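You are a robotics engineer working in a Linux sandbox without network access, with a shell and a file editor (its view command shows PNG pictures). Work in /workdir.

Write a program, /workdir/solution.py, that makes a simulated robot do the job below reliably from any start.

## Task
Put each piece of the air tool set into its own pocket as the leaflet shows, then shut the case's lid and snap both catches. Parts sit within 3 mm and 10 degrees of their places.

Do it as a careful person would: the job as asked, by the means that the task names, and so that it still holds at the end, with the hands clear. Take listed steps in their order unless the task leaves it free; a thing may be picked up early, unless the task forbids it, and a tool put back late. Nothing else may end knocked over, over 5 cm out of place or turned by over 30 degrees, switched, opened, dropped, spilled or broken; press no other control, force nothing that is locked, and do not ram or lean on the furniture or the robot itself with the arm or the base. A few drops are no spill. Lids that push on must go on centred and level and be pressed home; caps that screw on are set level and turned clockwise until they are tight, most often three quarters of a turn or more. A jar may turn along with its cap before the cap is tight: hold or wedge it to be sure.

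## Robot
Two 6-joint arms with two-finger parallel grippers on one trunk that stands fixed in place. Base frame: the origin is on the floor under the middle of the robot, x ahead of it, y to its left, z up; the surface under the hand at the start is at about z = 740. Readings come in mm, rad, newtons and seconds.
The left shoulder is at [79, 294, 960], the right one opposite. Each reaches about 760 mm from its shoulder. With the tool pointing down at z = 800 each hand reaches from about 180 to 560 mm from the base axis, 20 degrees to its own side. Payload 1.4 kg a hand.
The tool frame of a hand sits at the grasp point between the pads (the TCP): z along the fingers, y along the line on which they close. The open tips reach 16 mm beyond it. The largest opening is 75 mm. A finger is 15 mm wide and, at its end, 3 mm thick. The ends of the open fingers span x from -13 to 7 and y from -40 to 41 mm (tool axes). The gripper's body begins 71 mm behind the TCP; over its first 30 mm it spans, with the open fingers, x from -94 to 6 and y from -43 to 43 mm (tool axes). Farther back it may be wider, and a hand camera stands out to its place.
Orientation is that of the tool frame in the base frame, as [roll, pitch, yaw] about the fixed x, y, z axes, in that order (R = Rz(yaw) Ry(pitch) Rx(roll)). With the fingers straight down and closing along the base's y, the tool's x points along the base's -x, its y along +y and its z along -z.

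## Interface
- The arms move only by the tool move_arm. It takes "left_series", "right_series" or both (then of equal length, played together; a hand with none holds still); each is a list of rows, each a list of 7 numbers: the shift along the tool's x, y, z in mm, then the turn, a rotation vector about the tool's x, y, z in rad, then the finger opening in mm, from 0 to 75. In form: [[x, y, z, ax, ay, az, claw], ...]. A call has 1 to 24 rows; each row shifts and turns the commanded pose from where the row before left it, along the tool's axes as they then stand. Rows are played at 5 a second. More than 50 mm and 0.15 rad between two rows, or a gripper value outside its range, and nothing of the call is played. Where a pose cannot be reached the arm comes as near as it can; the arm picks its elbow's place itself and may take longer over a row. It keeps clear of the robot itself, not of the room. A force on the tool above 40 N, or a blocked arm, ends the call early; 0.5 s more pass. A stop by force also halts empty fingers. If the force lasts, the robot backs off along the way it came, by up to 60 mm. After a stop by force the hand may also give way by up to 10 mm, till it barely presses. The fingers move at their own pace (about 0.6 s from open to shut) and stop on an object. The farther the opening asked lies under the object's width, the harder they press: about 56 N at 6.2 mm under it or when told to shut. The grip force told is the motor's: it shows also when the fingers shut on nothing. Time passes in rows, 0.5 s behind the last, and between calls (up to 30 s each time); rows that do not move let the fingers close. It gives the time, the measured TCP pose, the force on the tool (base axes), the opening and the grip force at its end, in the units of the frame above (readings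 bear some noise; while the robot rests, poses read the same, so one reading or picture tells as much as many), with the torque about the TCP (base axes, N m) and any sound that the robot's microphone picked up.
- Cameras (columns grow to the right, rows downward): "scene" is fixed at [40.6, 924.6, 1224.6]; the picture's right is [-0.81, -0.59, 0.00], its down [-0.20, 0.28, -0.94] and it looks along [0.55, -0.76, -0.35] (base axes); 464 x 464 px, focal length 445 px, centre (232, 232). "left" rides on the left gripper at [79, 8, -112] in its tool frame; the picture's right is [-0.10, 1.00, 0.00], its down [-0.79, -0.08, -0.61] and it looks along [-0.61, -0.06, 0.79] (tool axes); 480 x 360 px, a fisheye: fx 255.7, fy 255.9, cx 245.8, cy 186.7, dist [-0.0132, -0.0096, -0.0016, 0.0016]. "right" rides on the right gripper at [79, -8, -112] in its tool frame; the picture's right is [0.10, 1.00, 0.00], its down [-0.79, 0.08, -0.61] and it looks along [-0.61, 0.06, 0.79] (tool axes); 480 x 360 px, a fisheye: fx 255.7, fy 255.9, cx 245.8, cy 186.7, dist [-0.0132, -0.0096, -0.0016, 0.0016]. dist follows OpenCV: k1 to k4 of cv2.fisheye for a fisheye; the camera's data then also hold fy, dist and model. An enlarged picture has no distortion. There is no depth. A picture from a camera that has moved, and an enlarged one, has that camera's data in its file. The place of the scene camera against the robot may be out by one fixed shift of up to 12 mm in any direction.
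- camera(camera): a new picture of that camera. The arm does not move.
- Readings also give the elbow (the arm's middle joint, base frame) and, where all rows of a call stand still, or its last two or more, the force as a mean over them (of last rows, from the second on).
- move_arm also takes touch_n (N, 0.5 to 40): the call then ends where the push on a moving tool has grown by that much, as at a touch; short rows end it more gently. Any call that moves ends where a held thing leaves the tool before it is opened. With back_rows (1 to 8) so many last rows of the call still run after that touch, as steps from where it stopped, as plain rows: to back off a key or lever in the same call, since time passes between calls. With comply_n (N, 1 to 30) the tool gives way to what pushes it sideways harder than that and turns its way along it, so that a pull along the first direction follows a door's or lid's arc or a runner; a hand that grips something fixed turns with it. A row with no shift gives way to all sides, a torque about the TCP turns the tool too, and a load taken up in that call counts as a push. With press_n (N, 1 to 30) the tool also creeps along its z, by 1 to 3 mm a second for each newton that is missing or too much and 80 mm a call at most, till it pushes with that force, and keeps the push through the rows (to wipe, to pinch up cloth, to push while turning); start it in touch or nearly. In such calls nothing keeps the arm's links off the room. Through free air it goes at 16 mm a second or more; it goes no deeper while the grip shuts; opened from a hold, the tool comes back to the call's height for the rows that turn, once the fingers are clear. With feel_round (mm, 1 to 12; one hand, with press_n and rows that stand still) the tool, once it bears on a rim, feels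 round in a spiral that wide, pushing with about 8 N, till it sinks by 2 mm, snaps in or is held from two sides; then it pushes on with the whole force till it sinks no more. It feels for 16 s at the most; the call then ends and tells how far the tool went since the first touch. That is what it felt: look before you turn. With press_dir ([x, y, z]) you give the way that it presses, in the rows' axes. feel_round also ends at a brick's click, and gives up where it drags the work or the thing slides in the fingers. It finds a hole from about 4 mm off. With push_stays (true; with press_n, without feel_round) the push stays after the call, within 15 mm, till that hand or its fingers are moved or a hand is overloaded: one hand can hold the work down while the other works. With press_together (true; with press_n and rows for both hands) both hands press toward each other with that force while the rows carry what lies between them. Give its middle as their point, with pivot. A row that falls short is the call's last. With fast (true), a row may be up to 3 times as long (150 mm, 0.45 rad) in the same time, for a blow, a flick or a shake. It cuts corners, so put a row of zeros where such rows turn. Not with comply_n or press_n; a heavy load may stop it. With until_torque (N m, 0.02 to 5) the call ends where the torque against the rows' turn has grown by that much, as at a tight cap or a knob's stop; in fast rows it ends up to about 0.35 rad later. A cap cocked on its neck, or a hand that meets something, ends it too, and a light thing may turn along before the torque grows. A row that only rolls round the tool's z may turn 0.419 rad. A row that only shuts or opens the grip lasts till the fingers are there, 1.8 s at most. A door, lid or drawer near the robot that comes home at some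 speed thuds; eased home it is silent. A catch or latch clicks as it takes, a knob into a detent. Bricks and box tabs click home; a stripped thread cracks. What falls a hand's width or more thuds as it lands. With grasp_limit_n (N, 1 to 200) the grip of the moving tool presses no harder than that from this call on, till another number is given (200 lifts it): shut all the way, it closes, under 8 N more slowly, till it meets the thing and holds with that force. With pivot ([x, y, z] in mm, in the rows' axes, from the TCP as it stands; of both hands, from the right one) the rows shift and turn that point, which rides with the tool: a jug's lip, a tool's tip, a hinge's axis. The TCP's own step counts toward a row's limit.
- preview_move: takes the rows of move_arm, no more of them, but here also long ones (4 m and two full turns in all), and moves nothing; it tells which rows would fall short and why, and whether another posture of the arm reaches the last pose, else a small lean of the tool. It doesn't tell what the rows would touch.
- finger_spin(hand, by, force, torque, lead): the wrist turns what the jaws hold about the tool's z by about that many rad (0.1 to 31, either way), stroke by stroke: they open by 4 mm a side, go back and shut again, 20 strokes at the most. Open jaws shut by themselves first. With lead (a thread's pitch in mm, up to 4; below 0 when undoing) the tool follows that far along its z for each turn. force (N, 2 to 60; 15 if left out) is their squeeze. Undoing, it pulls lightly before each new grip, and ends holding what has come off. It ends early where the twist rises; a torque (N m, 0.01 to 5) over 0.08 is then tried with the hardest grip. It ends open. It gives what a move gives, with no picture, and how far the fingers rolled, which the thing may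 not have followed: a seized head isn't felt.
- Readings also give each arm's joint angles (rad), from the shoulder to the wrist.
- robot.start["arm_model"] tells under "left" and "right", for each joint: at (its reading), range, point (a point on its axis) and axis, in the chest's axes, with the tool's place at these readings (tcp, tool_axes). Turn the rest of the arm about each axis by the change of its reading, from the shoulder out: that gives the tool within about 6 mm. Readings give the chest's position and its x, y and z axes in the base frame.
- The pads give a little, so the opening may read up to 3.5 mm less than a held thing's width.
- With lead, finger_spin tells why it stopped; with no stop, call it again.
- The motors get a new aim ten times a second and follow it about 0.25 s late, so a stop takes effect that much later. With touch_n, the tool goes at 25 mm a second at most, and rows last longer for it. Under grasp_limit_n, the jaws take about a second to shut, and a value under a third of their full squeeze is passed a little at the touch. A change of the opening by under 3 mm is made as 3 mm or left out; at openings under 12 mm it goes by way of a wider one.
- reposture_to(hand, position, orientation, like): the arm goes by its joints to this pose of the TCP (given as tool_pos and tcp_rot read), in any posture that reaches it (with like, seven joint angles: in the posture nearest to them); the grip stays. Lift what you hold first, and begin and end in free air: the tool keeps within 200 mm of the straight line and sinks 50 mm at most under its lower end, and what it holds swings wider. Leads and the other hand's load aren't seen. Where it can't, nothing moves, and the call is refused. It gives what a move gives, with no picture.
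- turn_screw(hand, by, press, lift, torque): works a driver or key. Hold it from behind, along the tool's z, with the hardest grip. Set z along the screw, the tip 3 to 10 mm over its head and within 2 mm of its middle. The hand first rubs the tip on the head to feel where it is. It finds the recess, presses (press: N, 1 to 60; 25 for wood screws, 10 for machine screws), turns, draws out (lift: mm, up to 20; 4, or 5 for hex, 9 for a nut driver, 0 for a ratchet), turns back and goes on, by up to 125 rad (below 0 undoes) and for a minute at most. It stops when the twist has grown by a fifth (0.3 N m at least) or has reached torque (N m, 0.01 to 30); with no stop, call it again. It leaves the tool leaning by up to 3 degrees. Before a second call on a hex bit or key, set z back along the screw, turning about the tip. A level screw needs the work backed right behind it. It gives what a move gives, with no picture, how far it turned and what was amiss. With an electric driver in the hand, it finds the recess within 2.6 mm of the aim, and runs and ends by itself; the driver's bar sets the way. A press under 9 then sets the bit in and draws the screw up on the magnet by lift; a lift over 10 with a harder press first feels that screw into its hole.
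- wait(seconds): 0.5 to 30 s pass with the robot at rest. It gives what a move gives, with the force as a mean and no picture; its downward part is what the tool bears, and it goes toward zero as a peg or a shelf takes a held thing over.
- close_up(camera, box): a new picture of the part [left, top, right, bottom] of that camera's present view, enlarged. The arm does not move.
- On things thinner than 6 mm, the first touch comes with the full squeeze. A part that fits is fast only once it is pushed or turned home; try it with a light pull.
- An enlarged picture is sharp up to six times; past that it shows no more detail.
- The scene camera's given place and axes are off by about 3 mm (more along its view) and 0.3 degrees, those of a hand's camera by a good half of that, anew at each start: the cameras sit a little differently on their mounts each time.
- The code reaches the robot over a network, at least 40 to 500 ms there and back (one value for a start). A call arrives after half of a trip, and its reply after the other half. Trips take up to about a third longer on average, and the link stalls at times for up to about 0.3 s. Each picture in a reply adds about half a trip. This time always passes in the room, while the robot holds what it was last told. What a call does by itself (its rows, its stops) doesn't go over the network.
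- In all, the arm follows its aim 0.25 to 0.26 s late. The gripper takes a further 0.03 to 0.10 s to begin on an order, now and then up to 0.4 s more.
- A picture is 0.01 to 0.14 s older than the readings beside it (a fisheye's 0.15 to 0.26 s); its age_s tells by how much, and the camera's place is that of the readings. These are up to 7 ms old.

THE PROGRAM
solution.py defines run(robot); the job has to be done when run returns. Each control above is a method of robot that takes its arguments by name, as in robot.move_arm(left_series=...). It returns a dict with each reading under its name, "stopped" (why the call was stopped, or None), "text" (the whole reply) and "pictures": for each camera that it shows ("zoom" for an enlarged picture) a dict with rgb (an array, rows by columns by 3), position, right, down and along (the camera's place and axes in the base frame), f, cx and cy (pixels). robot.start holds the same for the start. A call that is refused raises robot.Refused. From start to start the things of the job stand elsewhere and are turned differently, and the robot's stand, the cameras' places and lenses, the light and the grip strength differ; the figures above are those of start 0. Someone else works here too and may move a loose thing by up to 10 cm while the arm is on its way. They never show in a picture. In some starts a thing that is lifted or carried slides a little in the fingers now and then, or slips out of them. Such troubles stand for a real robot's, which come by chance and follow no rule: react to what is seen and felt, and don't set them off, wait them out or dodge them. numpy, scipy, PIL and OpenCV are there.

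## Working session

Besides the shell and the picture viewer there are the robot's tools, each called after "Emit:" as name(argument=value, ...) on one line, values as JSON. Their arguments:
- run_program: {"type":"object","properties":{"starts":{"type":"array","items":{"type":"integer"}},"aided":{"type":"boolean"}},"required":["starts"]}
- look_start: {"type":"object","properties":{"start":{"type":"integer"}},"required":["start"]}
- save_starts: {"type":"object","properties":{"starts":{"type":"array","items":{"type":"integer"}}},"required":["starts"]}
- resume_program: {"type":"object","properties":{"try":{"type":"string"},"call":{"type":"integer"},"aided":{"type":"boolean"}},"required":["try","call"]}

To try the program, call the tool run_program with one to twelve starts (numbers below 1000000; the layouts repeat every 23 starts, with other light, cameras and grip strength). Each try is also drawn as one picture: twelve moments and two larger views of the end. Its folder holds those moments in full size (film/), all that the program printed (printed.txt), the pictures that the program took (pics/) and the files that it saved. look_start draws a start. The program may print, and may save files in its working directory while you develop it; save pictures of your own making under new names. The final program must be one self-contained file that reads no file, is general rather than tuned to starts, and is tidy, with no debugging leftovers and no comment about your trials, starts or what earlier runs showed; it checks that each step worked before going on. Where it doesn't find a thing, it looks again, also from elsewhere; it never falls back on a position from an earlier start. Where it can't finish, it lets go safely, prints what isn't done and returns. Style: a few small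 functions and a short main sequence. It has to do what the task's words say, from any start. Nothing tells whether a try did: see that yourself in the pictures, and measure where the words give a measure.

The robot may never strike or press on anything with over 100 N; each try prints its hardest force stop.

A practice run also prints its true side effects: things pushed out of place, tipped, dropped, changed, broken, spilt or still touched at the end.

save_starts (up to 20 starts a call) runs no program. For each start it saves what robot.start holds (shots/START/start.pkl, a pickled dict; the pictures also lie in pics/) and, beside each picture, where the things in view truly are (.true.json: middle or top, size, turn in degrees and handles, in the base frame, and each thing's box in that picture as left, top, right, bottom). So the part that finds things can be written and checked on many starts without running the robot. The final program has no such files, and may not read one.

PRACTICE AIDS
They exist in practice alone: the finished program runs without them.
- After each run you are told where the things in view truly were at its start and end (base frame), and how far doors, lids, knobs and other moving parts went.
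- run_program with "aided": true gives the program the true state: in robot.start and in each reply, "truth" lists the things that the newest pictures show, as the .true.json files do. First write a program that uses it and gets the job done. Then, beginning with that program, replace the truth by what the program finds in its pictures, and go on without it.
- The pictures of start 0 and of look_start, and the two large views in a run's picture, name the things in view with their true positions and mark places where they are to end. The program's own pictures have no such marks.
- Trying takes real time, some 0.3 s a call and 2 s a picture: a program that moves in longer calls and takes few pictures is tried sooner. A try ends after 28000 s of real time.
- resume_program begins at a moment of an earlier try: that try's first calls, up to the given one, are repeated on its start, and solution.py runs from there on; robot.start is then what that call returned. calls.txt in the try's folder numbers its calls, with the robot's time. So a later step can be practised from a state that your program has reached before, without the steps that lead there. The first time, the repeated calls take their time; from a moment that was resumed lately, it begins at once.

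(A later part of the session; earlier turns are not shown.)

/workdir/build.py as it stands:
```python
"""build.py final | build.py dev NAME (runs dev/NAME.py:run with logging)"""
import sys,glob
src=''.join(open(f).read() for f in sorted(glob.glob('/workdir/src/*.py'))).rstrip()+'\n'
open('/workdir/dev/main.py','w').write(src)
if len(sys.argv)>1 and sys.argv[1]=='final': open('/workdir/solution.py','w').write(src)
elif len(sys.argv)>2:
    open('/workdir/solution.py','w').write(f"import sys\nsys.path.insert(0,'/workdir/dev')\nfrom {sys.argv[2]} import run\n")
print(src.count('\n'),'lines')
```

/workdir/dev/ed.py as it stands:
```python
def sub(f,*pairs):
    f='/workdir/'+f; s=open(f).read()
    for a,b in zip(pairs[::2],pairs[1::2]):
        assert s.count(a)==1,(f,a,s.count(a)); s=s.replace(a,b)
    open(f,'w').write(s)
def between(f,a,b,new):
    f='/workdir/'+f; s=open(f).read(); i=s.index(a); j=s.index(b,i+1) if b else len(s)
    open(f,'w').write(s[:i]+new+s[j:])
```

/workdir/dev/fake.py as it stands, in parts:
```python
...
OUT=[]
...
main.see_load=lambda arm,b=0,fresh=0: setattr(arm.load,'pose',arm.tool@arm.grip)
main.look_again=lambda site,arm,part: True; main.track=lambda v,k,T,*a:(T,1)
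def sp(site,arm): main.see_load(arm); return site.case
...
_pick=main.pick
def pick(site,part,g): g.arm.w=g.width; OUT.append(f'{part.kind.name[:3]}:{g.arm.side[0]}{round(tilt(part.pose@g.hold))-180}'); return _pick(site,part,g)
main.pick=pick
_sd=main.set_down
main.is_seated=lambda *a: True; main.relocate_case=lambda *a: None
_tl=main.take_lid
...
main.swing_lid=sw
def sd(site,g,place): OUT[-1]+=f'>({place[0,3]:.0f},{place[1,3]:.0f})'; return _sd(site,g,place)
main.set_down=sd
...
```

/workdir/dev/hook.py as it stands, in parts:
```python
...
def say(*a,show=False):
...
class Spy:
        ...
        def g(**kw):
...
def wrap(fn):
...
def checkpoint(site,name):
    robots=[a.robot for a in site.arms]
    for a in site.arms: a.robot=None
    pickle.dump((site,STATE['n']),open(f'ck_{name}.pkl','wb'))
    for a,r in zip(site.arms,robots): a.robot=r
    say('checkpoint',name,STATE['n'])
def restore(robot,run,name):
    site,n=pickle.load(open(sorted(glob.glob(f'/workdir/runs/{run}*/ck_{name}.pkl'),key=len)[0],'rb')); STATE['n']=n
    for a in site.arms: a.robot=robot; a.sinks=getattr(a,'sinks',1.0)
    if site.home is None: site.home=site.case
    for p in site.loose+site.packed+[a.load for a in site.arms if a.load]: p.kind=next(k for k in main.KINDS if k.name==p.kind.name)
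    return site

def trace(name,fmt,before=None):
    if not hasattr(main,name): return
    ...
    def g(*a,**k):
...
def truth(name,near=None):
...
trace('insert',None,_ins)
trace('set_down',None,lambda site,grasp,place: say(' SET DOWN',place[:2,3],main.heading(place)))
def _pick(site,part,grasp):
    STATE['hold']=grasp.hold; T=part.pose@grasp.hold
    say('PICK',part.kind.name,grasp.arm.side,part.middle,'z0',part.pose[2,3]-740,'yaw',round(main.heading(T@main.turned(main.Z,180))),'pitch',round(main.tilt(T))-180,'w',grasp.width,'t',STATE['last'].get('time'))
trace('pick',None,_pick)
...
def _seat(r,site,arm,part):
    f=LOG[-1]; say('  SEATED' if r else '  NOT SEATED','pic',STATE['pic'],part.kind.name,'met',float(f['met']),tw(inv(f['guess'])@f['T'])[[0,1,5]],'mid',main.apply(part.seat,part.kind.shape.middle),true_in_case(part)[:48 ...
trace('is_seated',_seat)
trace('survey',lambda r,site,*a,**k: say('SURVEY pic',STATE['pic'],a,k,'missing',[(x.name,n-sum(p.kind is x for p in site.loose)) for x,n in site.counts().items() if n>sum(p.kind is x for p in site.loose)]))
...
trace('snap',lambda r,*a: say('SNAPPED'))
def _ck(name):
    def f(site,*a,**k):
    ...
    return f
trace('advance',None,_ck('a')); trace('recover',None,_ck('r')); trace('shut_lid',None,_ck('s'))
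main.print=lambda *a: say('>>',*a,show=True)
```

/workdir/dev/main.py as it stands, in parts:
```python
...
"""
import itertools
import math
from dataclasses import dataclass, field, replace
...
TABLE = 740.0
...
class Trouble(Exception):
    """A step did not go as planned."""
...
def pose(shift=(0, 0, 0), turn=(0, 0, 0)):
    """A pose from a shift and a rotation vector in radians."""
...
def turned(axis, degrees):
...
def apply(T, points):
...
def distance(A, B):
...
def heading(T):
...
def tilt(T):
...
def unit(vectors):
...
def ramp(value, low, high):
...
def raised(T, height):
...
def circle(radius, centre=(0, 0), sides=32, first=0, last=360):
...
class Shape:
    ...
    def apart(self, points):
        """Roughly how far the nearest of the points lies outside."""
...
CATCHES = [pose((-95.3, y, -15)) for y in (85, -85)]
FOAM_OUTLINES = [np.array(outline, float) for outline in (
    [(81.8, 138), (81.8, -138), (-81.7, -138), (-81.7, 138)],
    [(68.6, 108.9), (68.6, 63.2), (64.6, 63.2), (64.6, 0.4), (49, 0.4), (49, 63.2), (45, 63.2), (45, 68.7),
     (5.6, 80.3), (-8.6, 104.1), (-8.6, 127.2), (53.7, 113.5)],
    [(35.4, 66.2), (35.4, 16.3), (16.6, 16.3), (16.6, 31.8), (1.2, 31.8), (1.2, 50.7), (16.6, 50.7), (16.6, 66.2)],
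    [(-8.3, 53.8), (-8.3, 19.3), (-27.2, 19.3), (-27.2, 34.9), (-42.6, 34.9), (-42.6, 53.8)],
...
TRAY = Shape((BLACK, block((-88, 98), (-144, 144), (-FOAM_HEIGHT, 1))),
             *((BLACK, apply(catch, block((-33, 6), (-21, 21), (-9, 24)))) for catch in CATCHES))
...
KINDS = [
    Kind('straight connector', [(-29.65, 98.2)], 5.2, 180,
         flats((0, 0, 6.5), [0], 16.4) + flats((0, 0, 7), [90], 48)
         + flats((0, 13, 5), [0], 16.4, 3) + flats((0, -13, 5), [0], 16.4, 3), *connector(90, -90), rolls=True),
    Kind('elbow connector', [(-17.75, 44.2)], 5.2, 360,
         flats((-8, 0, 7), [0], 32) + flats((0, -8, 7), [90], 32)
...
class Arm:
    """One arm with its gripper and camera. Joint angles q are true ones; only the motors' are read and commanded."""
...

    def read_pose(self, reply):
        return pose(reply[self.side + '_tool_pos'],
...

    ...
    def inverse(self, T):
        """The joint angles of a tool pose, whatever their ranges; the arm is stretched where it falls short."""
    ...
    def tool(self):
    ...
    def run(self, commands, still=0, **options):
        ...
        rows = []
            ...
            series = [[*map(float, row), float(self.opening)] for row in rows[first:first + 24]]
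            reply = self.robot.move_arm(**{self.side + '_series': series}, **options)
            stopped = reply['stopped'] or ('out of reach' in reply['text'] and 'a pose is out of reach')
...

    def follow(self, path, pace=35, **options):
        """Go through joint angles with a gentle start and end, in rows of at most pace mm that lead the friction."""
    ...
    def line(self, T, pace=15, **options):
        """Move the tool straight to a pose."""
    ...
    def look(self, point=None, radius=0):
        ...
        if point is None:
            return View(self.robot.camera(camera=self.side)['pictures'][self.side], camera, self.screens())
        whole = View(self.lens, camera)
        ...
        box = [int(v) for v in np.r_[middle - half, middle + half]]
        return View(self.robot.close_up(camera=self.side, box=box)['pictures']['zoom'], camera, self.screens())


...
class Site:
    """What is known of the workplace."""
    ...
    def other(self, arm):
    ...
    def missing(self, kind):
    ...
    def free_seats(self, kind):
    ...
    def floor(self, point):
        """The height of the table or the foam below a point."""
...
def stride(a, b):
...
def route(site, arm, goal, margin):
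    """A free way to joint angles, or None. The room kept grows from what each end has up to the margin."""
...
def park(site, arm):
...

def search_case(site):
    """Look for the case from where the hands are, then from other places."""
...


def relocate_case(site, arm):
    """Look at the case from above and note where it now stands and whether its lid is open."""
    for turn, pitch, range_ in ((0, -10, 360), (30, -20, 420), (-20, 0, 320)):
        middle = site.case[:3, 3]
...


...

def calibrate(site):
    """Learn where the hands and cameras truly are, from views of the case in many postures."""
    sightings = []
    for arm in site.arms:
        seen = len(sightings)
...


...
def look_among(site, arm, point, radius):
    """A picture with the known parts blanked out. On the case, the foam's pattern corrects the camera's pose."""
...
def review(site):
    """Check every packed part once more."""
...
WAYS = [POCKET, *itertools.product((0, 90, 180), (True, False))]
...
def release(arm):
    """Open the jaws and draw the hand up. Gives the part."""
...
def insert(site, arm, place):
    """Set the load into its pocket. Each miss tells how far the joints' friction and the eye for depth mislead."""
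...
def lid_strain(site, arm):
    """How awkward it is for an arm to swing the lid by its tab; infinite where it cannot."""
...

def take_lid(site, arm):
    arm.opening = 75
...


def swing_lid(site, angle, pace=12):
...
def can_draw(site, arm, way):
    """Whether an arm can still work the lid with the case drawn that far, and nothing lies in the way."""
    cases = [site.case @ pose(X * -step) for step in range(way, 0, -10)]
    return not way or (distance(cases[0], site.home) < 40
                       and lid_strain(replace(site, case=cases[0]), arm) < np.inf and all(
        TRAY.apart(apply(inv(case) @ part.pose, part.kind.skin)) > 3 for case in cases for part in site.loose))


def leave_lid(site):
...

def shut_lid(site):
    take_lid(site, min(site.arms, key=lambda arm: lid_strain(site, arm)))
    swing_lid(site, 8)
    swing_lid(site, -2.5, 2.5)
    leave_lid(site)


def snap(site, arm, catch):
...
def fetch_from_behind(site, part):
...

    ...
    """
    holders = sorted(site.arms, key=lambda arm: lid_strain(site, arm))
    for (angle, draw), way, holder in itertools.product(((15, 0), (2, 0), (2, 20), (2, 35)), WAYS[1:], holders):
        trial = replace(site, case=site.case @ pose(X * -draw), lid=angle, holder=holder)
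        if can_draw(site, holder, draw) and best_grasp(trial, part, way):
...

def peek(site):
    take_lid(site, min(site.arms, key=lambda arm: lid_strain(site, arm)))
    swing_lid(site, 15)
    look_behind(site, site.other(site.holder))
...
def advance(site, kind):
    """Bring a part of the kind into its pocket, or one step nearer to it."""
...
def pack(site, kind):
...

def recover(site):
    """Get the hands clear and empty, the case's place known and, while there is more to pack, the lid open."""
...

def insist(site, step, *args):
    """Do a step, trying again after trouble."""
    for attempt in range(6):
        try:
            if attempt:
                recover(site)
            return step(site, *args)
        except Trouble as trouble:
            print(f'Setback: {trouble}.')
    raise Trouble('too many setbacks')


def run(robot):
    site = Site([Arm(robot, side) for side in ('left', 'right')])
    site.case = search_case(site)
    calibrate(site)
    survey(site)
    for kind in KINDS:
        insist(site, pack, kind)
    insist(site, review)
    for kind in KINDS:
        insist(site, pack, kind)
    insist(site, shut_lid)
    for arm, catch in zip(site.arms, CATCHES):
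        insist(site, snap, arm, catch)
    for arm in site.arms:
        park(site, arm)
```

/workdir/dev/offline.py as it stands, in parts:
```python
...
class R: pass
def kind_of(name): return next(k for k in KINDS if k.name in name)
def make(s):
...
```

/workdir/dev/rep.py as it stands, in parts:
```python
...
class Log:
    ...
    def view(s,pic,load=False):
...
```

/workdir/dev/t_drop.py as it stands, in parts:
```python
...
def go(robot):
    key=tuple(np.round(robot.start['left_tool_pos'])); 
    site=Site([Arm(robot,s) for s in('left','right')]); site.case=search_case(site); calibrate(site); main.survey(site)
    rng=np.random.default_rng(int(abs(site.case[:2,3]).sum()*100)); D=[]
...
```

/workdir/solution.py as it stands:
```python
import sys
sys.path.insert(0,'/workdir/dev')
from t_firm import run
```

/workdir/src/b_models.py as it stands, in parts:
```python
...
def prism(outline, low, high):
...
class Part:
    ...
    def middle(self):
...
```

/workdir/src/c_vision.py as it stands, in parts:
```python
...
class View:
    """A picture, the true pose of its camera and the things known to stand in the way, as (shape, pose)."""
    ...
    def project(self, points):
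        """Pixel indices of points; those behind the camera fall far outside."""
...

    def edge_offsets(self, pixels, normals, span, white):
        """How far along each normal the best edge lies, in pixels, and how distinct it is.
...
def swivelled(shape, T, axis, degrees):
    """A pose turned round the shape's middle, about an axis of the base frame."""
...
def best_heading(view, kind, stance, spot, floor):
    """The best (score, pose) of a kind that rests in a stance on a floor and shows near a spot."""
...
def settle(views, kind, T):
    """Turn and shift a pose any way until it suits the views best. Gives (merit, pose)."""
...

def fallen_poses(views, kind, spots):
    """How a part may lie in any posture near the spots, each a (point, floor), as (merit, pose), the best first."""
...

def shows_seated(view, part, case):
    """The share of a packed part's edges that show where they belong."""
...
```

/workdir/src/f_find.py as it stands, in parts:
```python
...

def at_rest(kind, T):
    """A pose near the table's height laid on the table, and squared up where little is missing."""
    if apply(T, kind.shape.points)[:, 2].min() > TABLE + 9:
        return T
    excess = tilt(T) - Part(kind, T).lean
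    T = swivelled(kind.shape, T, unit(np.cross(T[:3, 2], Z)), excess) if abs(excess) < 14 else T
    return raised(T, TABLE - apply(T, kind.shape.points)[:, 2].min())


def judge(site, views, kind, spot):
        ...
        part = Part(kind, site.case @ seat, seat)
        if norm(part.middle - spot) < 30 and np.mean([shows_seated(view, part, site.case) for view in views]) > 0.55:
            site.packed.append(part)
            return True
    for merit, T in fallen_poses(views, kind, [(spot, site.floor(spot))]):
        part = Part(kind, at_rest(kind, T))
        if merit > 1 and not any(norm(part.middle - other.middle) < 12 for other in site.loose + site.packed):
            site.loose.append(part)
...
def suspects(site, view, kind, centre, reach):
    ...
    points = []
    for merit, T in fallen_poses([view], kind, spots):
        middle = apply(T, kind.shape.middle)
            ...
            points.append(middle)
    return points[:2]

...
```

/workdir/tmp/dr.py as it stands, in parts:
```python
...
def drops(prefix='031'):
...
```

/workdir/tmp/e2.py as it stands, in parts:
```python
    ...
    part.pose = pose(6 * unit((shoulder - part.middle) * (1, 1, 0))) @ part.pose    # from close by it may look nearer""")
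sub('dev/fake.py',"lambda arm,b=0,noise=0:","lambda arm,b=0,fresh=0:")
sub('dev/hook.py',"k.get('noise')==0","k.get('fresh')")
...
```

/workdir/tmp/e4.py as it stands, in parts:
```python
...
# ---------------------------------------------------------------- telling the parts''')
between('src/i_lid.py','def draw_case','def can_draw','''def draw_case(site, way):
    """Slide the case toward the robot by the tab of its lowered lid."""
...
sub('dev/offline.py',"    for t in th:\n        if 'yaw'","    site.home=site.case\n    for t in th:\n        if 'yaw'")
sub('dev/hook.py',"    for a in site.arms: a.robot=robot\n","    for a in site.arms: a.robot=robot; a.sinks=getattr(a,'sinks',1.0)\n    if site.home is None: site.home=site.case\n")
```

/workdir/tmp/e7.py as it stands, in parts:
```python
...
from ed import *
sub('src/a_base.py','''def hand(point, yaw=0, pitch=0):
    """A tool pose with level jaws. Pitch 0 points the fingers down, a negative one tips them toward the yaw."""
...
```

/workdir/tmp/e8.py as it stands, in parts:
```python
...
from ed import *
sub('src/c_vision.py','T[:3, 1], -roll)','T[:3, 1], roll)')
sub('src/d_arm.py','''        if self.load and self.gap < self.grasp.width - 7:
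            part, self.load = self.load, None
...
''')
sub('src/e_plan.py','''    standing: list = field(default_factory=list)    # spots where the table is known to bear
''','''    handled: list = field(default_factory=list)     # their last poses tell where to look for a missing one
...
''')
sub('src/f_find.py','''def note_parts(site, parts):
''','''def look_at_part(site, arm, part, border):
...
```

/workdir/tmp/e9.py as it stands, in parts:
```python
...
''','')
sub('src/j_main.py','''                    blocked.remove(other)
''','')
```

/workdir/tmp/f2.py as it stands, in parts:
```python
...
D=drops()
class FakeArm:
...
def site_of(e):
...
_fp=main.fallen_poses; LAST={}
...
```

View /workdir/tmp/a.png

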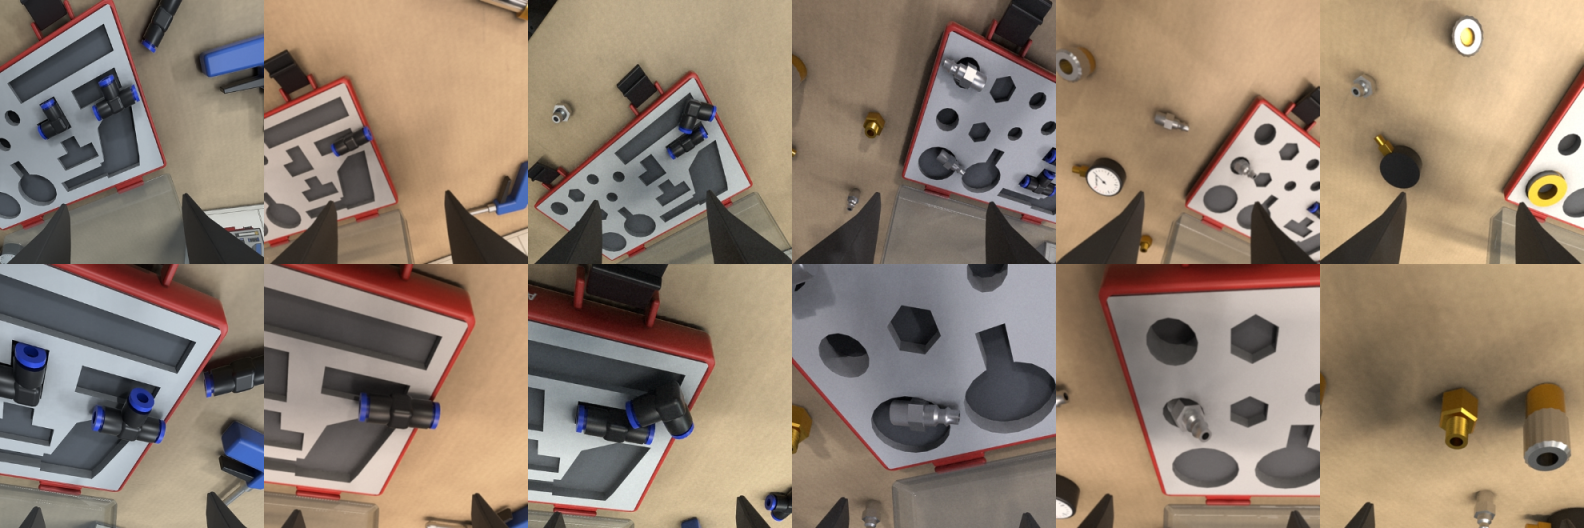

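```bash
cd /workdir; cat > tmp/g2.py <<'E'
from f2 import *
def bare(view,case,mode):
    v=View(view.picture,view.camera,view.screens)
    px=lambda o,z=0: np.round(view.project(apply(case,np.c_[np.vstack([np.linspace(a,b,6,endpoint=False) for a,b in zip(o,np.roll(o,-1,0))]),np.full(6*len(o),z)])).clip(-999,1999)*8).astype(np.int32)
    lab=np.zeros(view.rgb.shape[:2],np.uint8)
    for i,o in enumerate(FOAM_OUTLINES): cv2.fillPoly(lab,[px(o)],1+(i>0),shift=3)
    cols=np.array([view.wood]+[np.median(view.rgb[lab==i],0) if (lab==i).any() else view.wood for i in (1,2)],np.float32)
    exp=cv2.GaussianBlur(cols[lab],(0,0),1.2)
    if mode==1: v.rgb=(view.wood*(view.rgb+8)/(exp+8)).astype(np.float32)
    if mode==2:
        d=norm(np.log((view.rgb+8)/(exp+8)),axis=2); w=(ramp(d,0.15,0.4))[...,None]; w[lab==0]=1
        v.rgb=(w*view.rgb+(1-w)*view.wood).astype(np.float32)
    if mode==3:
        v.rgb=(view.rgb*np.where((lab>0)[...,None],view.wood/cols[1],1)).astype(np.float32)
    return v
ims=[]
for i in map(int,sys.argv[1:]):
    e=D[i]; k=kind_of(e['kind']); site=site_of(e); spot=e['P']
    V=[look_among(site,FakeArm(e['L'].view(e['pics'][j][0])),spot,0) for j in (2,1,3)]; o=[]
    for mode in range(4):
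        views=[bare(v,site.case,mode) for v in V]
        F=_fp(views,k,[(spot,site.floor(spot))]) if 0 else main.fallen_poses(views,k,[(spot,site.floor(spot))])
        o.append(' '.join(f"{m:.2f}/t{tilt(T):.0f}/d{norm(apply(T,k.shape.middle)-spot):.0f}" for m,T in F[:2]))
        if mode and i in (23,30): ims.append(cv2.resize(np.clip(views[0].rgb,0,255).astype(np.uint8),(260,260)))
    print(i,k.name[:5],e['truth']['tilt'],' | '.join(o),flush=True)
if ims: montage(ims,6)
E
export OMP_NUM_THREADS=1 OPENBLAS_NUM_THREADS=1; (./py tmp/g2.py 23 30 22 > tmp/f1.txt 2>&1 & ./py tmp/g2.py 11 26 35 5 28 > tmp/f2.txt 2>&1; wait); cat tmp/f1.txt tmp/f2.txt
```

```text
23 steel 81 0.63/t59/d40 0.49/t108/d22 | 1.00/t85/d4 1.00/t86/d4 | 1.16/t79/d5 1.07/t92/d5 | 0.48/t68/d21 0.46/t69/d24
30 steel 33 0.63/t125/d3 0.55/t153/d12 | 1.01/t34/d1 0.92/t38/d1 | 0.98/t32/d1 0.93/t34/d1 | 0.81/t38/d3 0.68/t136/d14
22 steel 92 1.11/t91/d5 1.11/t91/d5 | 1.06/t91/d4 1.05/t91/d4 | 1.27/t91/d5 1.17/t90/d5 | 1.03/t91/d4 0.62/t59/d6
(260, 1560, 3)
11 tee c 0 1.23/t1/d5 1.23/t1/d5 | 1.52/t1/d5 1.52/t1/d5 | 1.44/t1/d5 1.44/t1/d5 | 1.50/t1/d5 1.50/t1/d5
26 strai 0 1.22/t1/d7 | 1.47/t1/d7 1.47/t1/d7 | 1.36/t1/d7 1.35/t1/d7 | 1.45/t1/d8 1.45/t1/d7
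35 elbow 0 1.13/t0/d3 | 1.33/t0/d3 1.33/t0/d3 | 1.30/t1/d3 1.26/t1/d3 | 1.40/t0/d3 1.40/t0/d3
5 dial  0 1.30/t1/d1 1.30/t1/d2 | 1.44/t1/d2 1.42/t1/d2 | 1.33/t2/d2 1.33/t2/d1 | 1.42/t1/d2 1.42/t1/d2
28 blow  23 1.42/t24/d9 1.42/t24/d8 | 1.41/t24/d8 1.21/t23/d9 | 1.47/t24/d8 1.45/t24/d8 | 1.45/t24/d7 1.42/t24/d8
```

View /workdir/tmp/a.png

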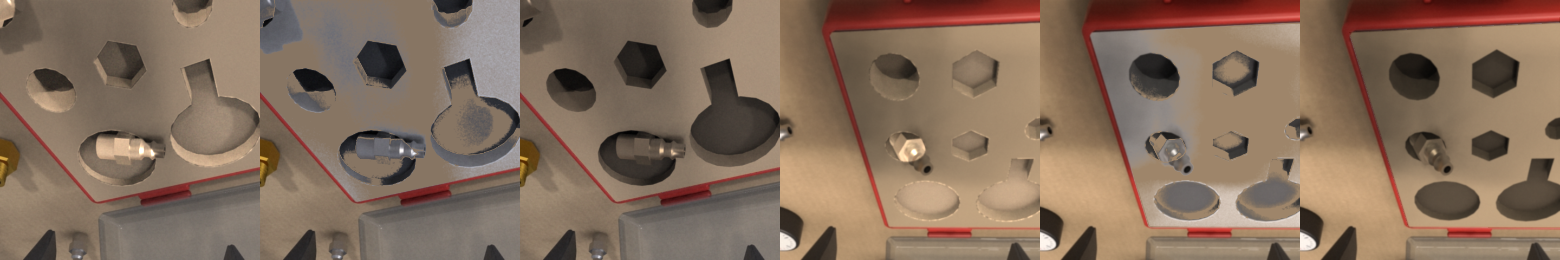

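```bash
cd /workdir; cat > tmp/e10.py <<'E'
import sys; sys.path.insert(0,'/workdir/dev')
from ed import *
sub('src/c_vision.py','''    def edge_offsets(self''','''    def bare(self, case):
        """The view with the foam and its pockets tinted like the table, so that what lies on them stands out."""
        view, labels = View(self.picture, self.camera, self.screens), np.zeros(self.rgb.shape[:2], np.uint8)
        for index, outline in enumerate(FOAM_OUTLINES):
            corners = np.clip(self.project(apply(case, prism(outline, 0, 0))), -4000, 4000)
            cv2.fillPoly(labels, [np.round(corners * 8).astype(np.int32)], 2 if index else 1, shift=3)
        colours = [np.median(self.rgb[labels == i], 0) if i and i in labels else self.wood for i in range(3)]
        view.rgb = (self.wood + 8) * (self.rgb + 8) / (cv2.GaussianBlur(np.float32(colours)[labels], (0, 0), 1.2) + 8)
        view.rgb = np.float32(np.maximum(view.rgb - 8, 0))
        return view

    def edge_offsets(self''')
sub('src/f_find.py','fallen_poses(views, kind, [(spot, site.floor(spot))])','fallen_poses([view.bare(site.case) for view in views], kind, [(spot, site.floor(spot))])',
'fallen_poses([view], kind, spots)','fallen_poses([view.bare(site.case)], kind, spots)','if merit > 1 and','if merit > 0.92 and')
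E
./py tmp/e10.py; python3 build.py; export OMP_NUM_THREADS=1 OPENBLAS_NUM_THREADS=1; (./py tmp/f2.py a 5 7 11 15 19 20 22 23 > tmp/f1.txt 2>&1 & ./py tmp/f2.py b 24 26 28 30 34 35 39 44 > tmp/f2.txt 2>&1; wait); cat tmp/f1.txt tmp/f2.txt | sed 's/np.float32//'
cat > tmp/g3.py <<'E'
"""false positives: judge for kinds that are not there"""
from f2 import *
rng=np.random.default_rng(int(sys.argv[1]))
for i in map(int,sys.argv[2:]):
    e=D[i]; site=site_of(e); k0=kind_of(e['kind']); V=[look_among(site,FakeArm(e['L'].view(e['pics'][j][0])),e['P'],0) for j in (2,1,3)]; o=[]
    for k in KINDS:
        if k is k0 or k.radius>50: continue
        F=_fp([v.bare(site.case) for v in V],k,[(e['P'],site.floor(e['P']))]); o.append(f"{k.name[:3]} {F[0][0] if F else 0:.2f}")
    s=[]
    for k in KINDS:
        for seat in site.free_seats(k):
            p=Part(k,site.case@seat,seat)
            if norm(p.middle-e['P'])<45: s.append(f"{k.name[:3]}{'*'*(k is k0)} "+'/'.join(f'{shows_seated(v,p,site.case):.2f}' for v in V))
    print(i,k0.name[:5],*o,'|',*s,flush=True)
E
(./py tmp/g3.py 0 11 19 20 22 23 2 8 > tmp/f1.txt 2>&1 & ./py tmp/g3.py 1 24 26 30 35 5 40 25 > tmp/f2.txt 2>&1; wait); cat tmp/f1.txt tmp/f2.txt
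```

```text
1842 lines
5 dial  t 0 z 36 | [(1.37)] ['2'] 15s | True  1.44 t1 z35 > t1 z35 d1 alt 1.27 14s
7 hex r t 0 z 15 | [(1.54)] ['108', '1'] 16s | False  1.28 t1 z13  alt 1.10 8s
11 tee c t 0 z 32 | [(1.44)] ['5'] 7s | True  1.54 t1 z32 > t1 z32 d5  5s
15 steel t 90 z 8 | [(0.97)] ['134'] 2s | True  1.19 t89 z6 > t90 z8 d7 alt 0.63 6s
19 strai t 64 z 30 | [(1.1)] ['4', '33'] 7s | True SEATED    1s
20 tee c t 0 z 27 | [(1.31)] ['4'] 8s | True SEATED    1s
22 steel t 92 z 30 | [(1.12)] ['132', '51'] 30s | True  1.07 t91 z31 > t91 z31 d4 alt 0.67 8s
23 steel t 81 z 28 | [(1.09)] ['127', '53'] 29s | True  1.04 t93 z25 > t93 z25 d3 alt 0.65 12s
24 dial  t 0 z 26 | [(1.33)] ['4'] 20s | True SEATED    1s
26 strai t 0 z 32 | [(1.42)] ['8', '66'] 6s | True  1.49 t1 z32 > t1 z32 d7  4s
28 blow  t 23 z 31 | [(1.43)] ['8', '37'] 9s | True  1.44 t24 z29 > t24 z30 d9 alt 0.68 11s
30 steel t 33 z 29 | [(1.16)] ['55', '105'] 20s | True  1.03 t34 z29 > t34 z21 d1 alt 0.69 7s
34 quick t 90 z 13 | [(1.43)] ['157', '5'] 6s | True  1.33 t87 z10 > t90 z13 d6 alt 0.52 9s
35 elbow t 0 z 32 | [(1.22)] ['5'] 7s | True  1.35 t0 z31 > t0 z31 d3  5s
39 hex r t 0 z 15 | [(1.1)] ['199'] 13s | True  1.76 t1 z15 > t0 z15 d1 alt 1.45 9s
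44 steel t 90 z 8 | [(1.17)] ['2', '57'] 23s | True  1.06 t94 z4 > t90 z9 d4 alt 0.57 6s
Traceback (most recent call last):
  File "/workdir/tmp/g3.py", line 8, in <module>
    F=_fp([v.bare(site.case) for v in V],k,[(e['P'],site.floor(e['P']))]); o.append(f"{k.name[:3]} {F[0][0] if F else 0:.2f}")
      ^^^
NameError: name '_fp' is not defined. Did you mean: 'fp'?
Traceback (most recent call last):
  File "/workdir/tmp/g3.py", line 8, in <module>
    F=_fp([v.bare(site.case) for v in V],k,[(e['P'],site.floor(e['P']))]); o.append(f"{k.name[:3]} {F[0][0] if F else 0:.2f}")
      ^^^
NameError: name '_fp' is not defined. Did you mean: 'fp'?
```

```bash
cd /workdir; cat > tmp/e10.py <<'E'
import sys; sys.path.insert(0,'/workdir/dev')
from ed import *
between('src/c_vision.py','def fallen_poses','def shows_seated','''def fallen_poses(views, kind, spots, tries):
    """How a part may lie in any posture near the spots, each a (point, floor), as (merit, pose), the best first.

    Of the rough matches, no more than tries in one place are followed up.
    """
    found, chosen = [], []
    for view, (spot, floor) in itertools.product(views, spots):
        leanings = [turned(X, angle) for angle in (30, 60, 120) if floor > TABLE and kind.period <= 60]
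        found += [best_heading(view, kind, stance, spot, floor) for stance in kind.stances + leanings]
    for score, T in sorted(found, key=merit_of, reverse=True):
        part = Part(kind, T)
        if score > 0.15 and sum(norm(part.middle - other.middle) < 25 for other in chosen) < tries:
            chosen.append(part)
    return sorted((settle(views, kind, part.pose) for part in chosen[:16]), key=merit_of, reverse=True)


''')
sub('src/f_find.py','[(spot, site.floor(spot))])','[(spot, site.floor(spot))], 10)','kind, spots):','kind, spots, 2):','return points[:2]','return points[:3]',
'''def at_rest(kind, T):
    """A pose near the table's height laid on the table, and squared up where little is missing."""
    if apply(T, kind.shape.points)[:, 2].min() > TABLE + 9:
        return T
    excess = tilt(T) - Part(kind, T).lean
    T = swivelled(kind.shape, T, unit(np.cross(T[:3, 2], Z)), excess) if abs(excess) < 14 else T
    return raised(T, TABLE - apply(T, kind.shape.points)[:, 2].min())
''','''def lay_down(part):
    """Let a part's pose rest on the table, squared up where little is missing."""
    shape, excess = part.kind.shape, tilt(part.pose) - part.lean
    T = swivelled(shape, part.pose, unit(np.cross(part.pose[:3, 2], Z)), excess if abs(excess) < 14 else 0)
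    part.pose = raised(T, TABLE - apply(T, shape.points)[:, 2].min())
''','''        part = Part(kind, at_rest(kind, T))
''','''        part = Part(kind, T)
        if site.floor(part.middle) == TABLE and apply(T, kind.shape.points)[:, 2].min() < TABLE + 9:
            lay_down(part)
''')
sub('tmp/g3.py',"_fp([v.bare(site.case) for v in V],k,[(e['P'],site.floor(e['P']))])","main.fallen_poses([v.bare(site.case) for v in V],k,[(e['P'],site.floor(e['P']))],4)")
E
./py tmp/e10.py; python3 build.py; export OMP_NUM_THREADS=1 OPENBLAS_NUM_THREADS=1; (./py tmp/g3.py 0 11 19 20 22 23 2 8 > tmp/f1.txt 2>&1 & ./py tmp/g3.py 1 24 26 30 35 5 40 25 > tmp/f2.txt 2>&1; wait); cat tmp/f1.txt tmp/f2.txt
```

```text
1848 lines
11 tee c str 1.42 elb 1.39 ste 0.66 tap 0.51 dia 0.73 hex 0.56 qui 0.00 | str 0.32/0.66/0.21
19 strai elb 1.14 tee 1.29 ste 0.78 tap 0.82 dia 0.76 hex 0.72 qui 0.64 | str* 0.62/0.70/0.49 tir 0.00/0.38/0.27
20 tee c str 1.29 elb 1.36 ste 0.83 tap 0.63 dia 0.58 hex 0.52 qui 0.59 | tee* 0.92/0.95/0.90 blo 0.41/0.17/0.27
22 steel str 0.49 elb 0.64 tee 0.00 tap 0.64 dia 0.69 hex 0.82 qui 0.54 | hex 0.12/0.26/0.06 qui 0.22/0.30/0.18 qui 0.28/0.33/0.20
23 steel str 0.39 elb 0.57 tee 0.00 tap 0.60 dia 0.68 hex 0.59 qui 0.55 | tap 0.27/0.15/0.21
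2 steel str 0.54 elb 0.68 tee 0.51 tap 0.53 dia 0.48 hex 0.64 qui 0.51 |
8 quick str 0.47 elb 0.00 tee 0.00 ste 0.92 tap 0.72 dia 0.49 hex 0.76 |
24 dial  str 0.55 elb 0.66 tee 0.54 ste 0.66 tap 0.83 hex 0.74 qui 0.61 | dia* 0.94/0.84/0.79
26 strai elb 0.85 tee 1.30 ste 0.68 tap 0.56 dia 0.70 hex 0.62 qui 0.61 | str* 0.27/0.36/0.27
30 steel str 0.00 elb 0.00 tee 0.00 tap 0.33 dia 0.39 hex 0.59 qui 0.29 | hex 0.18/0.19/0.09 qui 0.14/0.32/0.16 qui 0.30/0.30/0.24
35 elbow str 0.74 tee 0.95 ste 0.60 tap 0.57 dia 0.63 hex 0.62 qui 0.56 |
5 dial  str 0.55 elb 0.64 tee 0.41 ste 0.66 tap 0.65 hex 0.63 qui 0.58 | tap 0.26/0.26/0.22 qui 0.45/0.52/0.15
40 hex r str 0.00 elb 0.47 tee 0.00 ste 0.55 tap 0.42 dia 0.46 qui 1.00 |
25 hex r str 0.34 elb 0.36 tee 0.00 ste 0.69 tap 0.38 dia 0.42 qui 0.89 |
```

```bash
cd /workdir; sed -i 's/if merit > 0.92 and/if merit > 0.97 and/; s/for view in views\]) > 0.55:/for view in views]) > 0.63:/' src/f_find.py; python3 build.py; export OMP_NUM_THREADS=1 OPENBLAS_NUM_THREADS=1; (./py tmp/f2.py a $(seq 0 23) > tmp/f1.txt 2>&1 & ./py tmp/f2.py b $(seq 24 47) > tmp/f2.txt 2>&1; wait); cat tmp/f1.txt tmp/f2.txt | sed 's/np.float32//' | grep -E "^(7|15|19|22|23|30|39|44) |False|\[\]"
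```

```text
1848 lines
7 hex r t 0 z 15 | [(1.54)] ['108', '1', '111'] 20s | False  1.28 t1 z13  alt 1.10 9s
15 steel t 90 z 8 | [(0.97)] ['134'] 2s | True  1.19 t89 z6 > t90 z8 d7 alt 0.63 8s
19 strai t 64 z 30 | [(1.1)] ['4', '33'] 8s | True  1.40 t3 z30 > t3 z30 d4  5s
22 steel t 92 z 30 | [(1.1)] ['125', '51', '123'] 29s | True  1.07 t91 z31 > t91 z31 d4 alt 0.81 13s
23 steel t 81 z 28 | [(1.15)] ['96', '127', '53'] 31s | True  1.04 t93 z25 > t93 z25 d3 alt 0.65 14s
30 steel t 33 z 29 | [(1.16)] ['55', '105', '48'] 19s | True  1.03 t34 z29 > t34 z29 d1 alt 0.69 12s
39 hex r t 0 z 15 | [(1.09)] ['135', '200', '175'] 16s | True  1.76 t1 z15 > t0 z15 d1 alt 1.45 11s
44 steel t 90 z 8 | [(1.17)] ['2', '167', '57'] 27s | True  1.06 t94 z4 > t90 z9 d4 alt 0.57 6s
```

```bash
cd /workdir; cat > tmp/e10.py <<'E'
import sys; sys.path.insert(0,'/workdir/dev')
from ed import *
sub('dev/fake.py',"main.track=lambda v,k,T,*a:(T,1)","main.track=lambda v,part:(part.pose,1)","main.is_seated=lambda *a: True;","main.confirm=lambda *a: True;",
"OUT[-1]+=f'>({place[0,3]:.0f},{place[1,3]:.0f})'","OUT[-1]+=f'>({place[0,3]:.0f},{place[1,3]:.0f}'+(f' t{tilt(place):.0f}' if tilt(place)>1 else '')+(f' p{pitch(place@inv(g.grip))}' if abs(tilt(place)-tilt(g.load.pose0))>20 else '')+')'",
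"def pick(site,part,g): g.arm.w=g.width; OUT.append(f'{part.kind.name[:3]}:{g.arm.side[0]}{round(tilt(part.pose@g.hold))-180}')","def pitch(T): return round(np.degrees(np.arctan2(T[2,0],-T[2,2])))\ndef pick(site,part,g): g.arm.w=g.width; part.pose0=part.pose; OUT.append(f'{part.kind.name[:3]}:{g.arm.side[0]}{pitch(part.pose@g.hold)}')")
sub('dev/hook.py',"trace('is_seated',_seat)","trace('confirm',_seat)","say('  SEATED' if r else","say('  SEATED' if part in site.packed else",
"def _ck(name):","""trace('judge',lambda r,site,views,kind,spot: say('JUDGE pic',STATE['pic'],kind.name,spot,r,STATE.pop('F',''),'loose',[(p.middle,round(main.tilt(p.pose))) for p in site.loose if p.kind is kind and not p.stands],'TRUE',(truth(kind.name,spot) or {}).get('centre'),(truth(kind.name,spot) or {}).get('tilt')))
trace('fallen_poses',lambda r,*a: STATE.update(F=[(round(float(m),2),round(main.tilt(T))) for m,T in r[:3]]))
trace('suspects',lambda r,site,view,kind,centre,reach: say('SUSPECTS pic',STATE['pic'],kind.name,centre,STATE.pop('F',''),r))
def _ck(name):""","site.loose+site.packed+[a.load","site.loose+site.packed+site.handled+[a.load",
"    for a in site.arms: a.robot=robot;","    site.handled=getattr(site,'handled',[])\n    for a in site.arms: a.robot=robot;",
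"    return site\n\ndef trace","    for a in site.arms:\n        if a.grasp: a.grasp.kind=next(k for k in main.KINDS if k.name==a.grasp.kind.name)\n    return site\n\ndef trace",
"'pitch',round(main.tilt(T))-180,'w'","'pitch',round(np.degrees(np.arctan2(T[2,0],-T[2,2]))),'tilt',round(main.tilt(part.pose)),'w'",
"say(' SET DOWN',place[:2,3],main.heading(place))","say(' SET DOWN',place[:2,3],main.heading(place),'tilt',round(main.tilt(place)))",
"trace('shut_lid',None,_ck('s'))","trace('shut_lid',None,_ck('s')); trace('review',None,_ck('v'))")
E
./py tmp/e10.py; cat > tmp/g4.py <<'E'
from fake import *
from dr import drops
main.route=lambda site,arm,goal,margin:[goal]
D=drops(); R={**pickle.load(open('tmp/f2_a.pkl','rb')),**pickle.load(open('tmp/f2_b.pkl','rb'))}
for i in map(int,sys.argv[1:]):
    e=D[i]; T=R[i][1]
    if T is None: continue
    site=make(int(e['run'])); site.case=site.home=e['case']; site.loose=[]; k=next(x for x in KINDS if x.name==e['kind'])
    for n,P in e['known']:
        p=Part(next(x for x in KINDS if x.name==n),P)
        if any(norm(p.middle-m)<1 for _,m in e['fallen']): continue
        if P[2,3]>745: p.seat=inv(site.case)@P; site.packed.append(p)
        else: site.loose.append(p)
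    part=Part(k,T); site.loose.append(part); n=len(site.packed); OUT.clear(); t=time.time()
    others=[p for p in site.loose if p.kind is k and p is not part]
    site.missing=lambda kind:0
    try:
        for _ in range(5):
            if len(site.packed)==n: main.advance(site,k)
    except Trouble as x: OUT.append(f'!!{x}')
    print(i,k.name[:5],'t',round(tilt(T)),part.middle[:2].round() if 0 else '',f'{time.time()-t:.0f}s','OK' if len(site.packed)>n else 'FAIL',*OUT,flush=True)
E
export OMP_NUM_THREADS=1 OPENBLAS_NUM_THREADS=1; (./py tmp/g4.py 2 3 5 6 8 9 11 14 15 18 19 22 23 > tmp/f1.txt 2>&1 & ./py tmp/g4.py 26 28 29 30 33 34 35 38 40 43 44 47 0 41 > tmp/f2.txt 2>&1; wait); cat tmp/f1.txt tmp/f2.txt
```

```text
2 steel t 90  3s OK ste:r-44>(309,-360 p46) ste:r0
3 steel t 90  42s OK ste:r0>(534,-229 t90) ste:r-53>(534,-470 p37) ste:r-15
5 dial  t 1  1s OK dia:r-15
6 hex r t 90  33s OK hex:r-28>(301,-263 t90) hex:l-44>(309,250 p46) hex:r0
8 quick t 90  3s OK qui:r-50>(309,-305 p40) qui:r0
9 quick t 90  3s OK qui:r-50>(309,-305 p40) qui:r0
11 tee c t 1  1s OK tee:l-15
14 steel t 90  3s OK ste:r-44>(293,-305 p46) ste:r-15
15 steel t 90  3s OK ste:r-44>(428,-305 p46) ste:r-15
18 quick t 90  4s OK qui:r-50>(293,-195 p40) qui:r0
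19 strai t 3  1s OK str:l-15
22 steel t 91  4s OK ste:r-53>(337,-305 p38) ste:r-37
23 steel t 93  3s FAIL
26 strai t 1  1s OK str:l0
28 blow  t 24  0s OK blo:l-15
29 steel t 90  4s OK ste:l-44>(280,305 p46) ste:r-37
30 steel t 34  1s OK ste:r0
33 quick t 180  16s OK qui:r-54>(291,-286 t90 p35) qui:r-50>(280,-305 p40) qui:r-15
34 quick t 90  6s OK qui:r-15>(482,-360 t90) qui:r-50>(460,-360 p40) qui:r0
35 elbow t 0  1s OK elb:r-50
38 dial  t 180  15s OK dia:r-50>(501,-348 t90 p40) dia:r32>(559,-365 p-58) dia:r-15
40 hex r t 90  39s OK hex:r0>(407,-318 t90) hex:l-53>(280,305 p37) hex:l0
43 steel t 90  3s OK ste:r-44>(474,-360 p46) ste:r-44
44 steel t 90  78s OK ste:r-15>(519,-271 t90) ste:l-44>(294,250 p46) ste:l0
47 quick t 90  5s OK qui:r-50>(294,-140 p40) qui:r-15
0 strai t 0  0s OK str:l0
41 strai t 0  0s OK str:l0
```

```bash
cd /workdir; cat > tmp/e10.py <<'E'
import sys; sys.path.insert(0,'/workdir/dev')
from ed import *
sub('src/a_base.py','import itertools\n','import contextlib\nimport itertools\n')
sub('src/d_arm.py','''    def read_pose(self, reply):''','''    def call(self, control, **arguments):
        try:
            return getattr(self.robot, control)(**arguments)
        except self.robot.Refused as refusal:
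            raise Trouble(f'the robot refused a call: {refusal}') from refusal

    def read_pose(self, reply):''',"self.robot.move_arm(**{","self.call('move_arm', **{","self.robot.camera(camera=","self.call('camera', camera=","self.robot.close_up(camera=","self.call('close_up', camera=")
sub('src/f_find.py',"    for merit, T in fallen_poses([view.bare(site.case) for view in views], kind, [(spot, site.floor(spot))], 10):\n",
"""    spots = [(point, site.floor(point)) for point in (spot, *prism(circle(24, sides=5), 0, 0)[::2] + spot)]
    for merit, T in fallen_poses([view.bare(site.case) for view in views], kind, spots, 8):
""")
sub('src/e_plan.py','''def search_case(site):''','''def search_case(site):''','''    """Learn where the hands and cameras truly are, from views of the case in many postures."""
    sightings = []
''','''    """Find the case, and learn from views of it in many postures where the hands and cameras truly are."""
    site.case, sightings = search_case(site), []
''')
sub('src/i_lid.py','''def shut_lid(site):
    take_lid(site, min(site.arms, key=lambda arm: lid_strain(site, arm)))
    swing_lid(site, 8)
    swing_lid(site, -2.5, 2.5)
    leave_lid(site)
''','''def shut_lid(site):
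    if site.lid:
        take_lid(site, lid_arms(site)[0])
        swing_lid(site, 8)
        swing_lid(site, -2.5, 2.5)
        leave_lid(site)
''','''def take_lid(site, arm):''','''def lid_arms(site):
    return sorted(site.arms, key=lambda arm: lid_strain(site, arm))


def take_lid(site, arm):''','''    relocate_case(site, arm)
    if site.lid:
        raise''','''    shut_lid(site)
    relocate_case(site, arm)
    if site.lid:
        raise''','''    cases = [site.case @ pose(X * -step) for step in range(way, 0, -10)]
    return not way or (distance(cases[0], site.home) < 40
                       and lid_strain(replace(site, case=cases[0]), arm) < np.inf and all(
        TRAY.apart(apply(inv(case) @ part.pose, part.kind.skin)) > 3 for case in cases for part in site.loose))
''','''    drawn, cases = site.case @ pose(X * -way), [site.case @ pose(X * -step) for step in range(way, 0, -10)]
    free = all(TRAY.apart(apply(inv(case) @ part.pose, part.kind.skin)) > 3 for case in cases for part in site.loose)
    return not way or free and distance(drawn, site.home) < 40 and lid_strain(replace(site, case=drawn), arm) < np.inf
''')
sub('src/j_main.py','''    holders = sorted(site.arms, key=lambda arm: lid_strain(site, arm))
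    for (angle, draw), way, holder in itertools.product(((15, 0), (2, 0), (2, 20), (2, 35)), WAYS[1:], holders):
''','''    for (angle, draw), way, holder in itertools.product(((15, 0), (2, 0), (2, 20), (2, 35)), WAYS[1:], lid_arms(site)):
''','''def peek(site):
    take_lid(site, min(site.arms, key=lambda arm: lid_strain(site, arm)))
''','''def peek(site):
    take_lid(site, lid_arms(site)[0])
''','''        take_lid(site, min(site.arms, key=lambda arm: lid_strain(site, arm)))
    if site.holder:''','''        take_lid(site, lid_arms(site)[0])
    if site.holder:''','''def recover(site):''','''def pack_again(site):
    """Look at every pocket, and put right what has come out of place."""
    review(site)
    for kind in KINDS:
        pack(site, kind)


def recover(site):''')
between('src/j_main.py','def insist',None,'''def insist(site, step, *args):
    """Do a step, trying again after trouble. Gives whether it is done."""
    for attempt in range(7):
        try:
            if attempt and site.home is not None:
                recover(site)
            step(site, *args)
            return True
        except Trouble as trouble:
            print(f'Setback: {trouble}.')
    return False


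def withdraw(site):
    """Let go of everything and take the hands away, as far as that can be done."""
    with contextlib.suppress(Trouble):
        if site.holder or any(arm.load for arm in site.arms):
            recover(site)
    for arm in site.arms:
        with contextlib.suppress(Trouble):
            if arm.load:
                arm.line(raised(arm.tool, TABLE - arm.tool[2, 3]), 5, touch_n=15)
                release(arm)
            if arm is site.holder:
                leave_lid(site)
            if site.case is not None:
                park(site, arm)


def run(robot):
    site = Site([Arm(robot, side) for side in ('left', 'right')])
    steps = [('find the case', calibrate), ('find the parts', survey),
             *((f'pack the {kind.name}', pack, kind) for kind in KINDS),
             ('check the pockets', pack_again), ('shut the lid', shut_lid),
             *((f'snap the {arm.side} catch', snap, arm, catch) for arm, catch in zip(site.arms, CATCHES))]
    while steps and insist(site, *steps[0][1:]):
        del steps[0]
    withdraw(site)
    print('Not done: ' + ', '.join(step[0] for step in steps) if steps else 'The case is packed, shut and snapped.')
''')
sub('dev/t_drop.py','site.case=search_case(site); calibrate','calibrate')
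E
./py tmp/e10.py; cat > dev/t_slip.py <<'E'
"""whole job, with the jaws opened in mid-path now and then"""
from hook import *
from main import *
import main
_travel=main.travel; S={'n':0}
def travel(site,arm,T,park_other=True):
    if 'rng' not in S and site.home is not None: S['rng']=np.random.default_rng(int(abs(site.home[:2,3]).sum()*100))
    if arm.load and S['n']<5 and arm.load.kind.name not in S and not site.holder and S['rng'].uniform()<(0.25 if 'conn' in arm.load.kind.name else 0.55):
        S['n']+=1; S[arm.load.kind.name]=1; rng=S['rng']
        park(site,site.other(arm)); path=[arm.q]+route(site,arm,arm.inverse(T),25)
        fine=np.vstack([np.linspace(a,b,max(2,int(stride(a,b)/12)),endpoint=False) for a,b in zip(path,path[1:])]+path[-1:])
        k=int(len(fine)*rng.uniform(.2,1)); arm.follow(list(fine[1:k+1])); part,arm.load=arm.load,None
        arm.opening=min(arm.gap+14,75); arm.follow(list(fine[k:k+6])); part.pose=arm.tool@arm.grip
        say('FORCED DROP',part.kind.name,part.middle)
        raise Trouble(f'the {part.kind.name} was let go')
    return _travel(site,arm,T,park_other)
main.travel=travel
run=wrap(main.run)
E
python3 build.py dev t_slip; awk 'length>120{print FILENAME":"FNR}' src/*.py; export OMP_NUM_THREADS=1 OPENBLAS_NUM_THREADS=1; (./py dev/fake.py 0 12 > tmp/f1.txt 2>&1 & ./py dev/fake.py 1 21 > tmp/f2.txt 2>&1; wait); cat tmp/f1.txt tmp/f2.txt
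```

```text
1879 lines
src/c_vision.py:126
src/e_plan.py:55
src/e_plan.py:68
src/h_handle.py:104
0 21 route [   11. 20851. 17110.] str:l0 elb:l0 tee:l-15 tir:l0 blo:l-28 ste:r0 ste:r0 ste:r0 tap:r0 dia:r-28 hex:r-15 hex:r0 qui:r0 qui:r0 LIDr (8) (-2)
12 52 route [   14. 32832. 26896.] LIDr (15) str:l-50>(532,140) elb:l-37>(296,308) (108) str:l-28 elb:l0 tee:l-15 tir:l0 blo:l-15 ste:r0 ste:r-37 ste:r-28 tap:r-15 LIDl (15) dia:r-53>(533,-465) (108) dia:r-15 hex:r-15 hex:r0 qui:r0 qui:r-15 LIDr (8) (-2)
1 71 route [   11. 27941. 22040.] str:l0 elb:l0 tee:l-37>(530,463) tee:l-15 tir:l0 blo:l-37>(549,382) blo:l-15 ste:r-28 ste:r-15 ste:r-15 tap:r-28 LIDl (2) dia:r-53>(545,-255) (108) dia:r-28 hex:r-28 hex:r0 qui:r-44 qui:r-28 LIDl (8) (-2)
21 61 route [   13. 33819. 27994.] str:l-56>(528,140) str:l-15 elb:l-28 tee:l-37 tir:r-44 blo:l-28>(476,224) blo:l-28 ste:r0 ste:r0 ste:r-37 tap:r-15 dia:r-28 hex:r-15 LIDl (15) hex:r-37>(528,-360) (108) hex:r-15 qui:r-54 qui:r0 LIDr (8) (-2)
```

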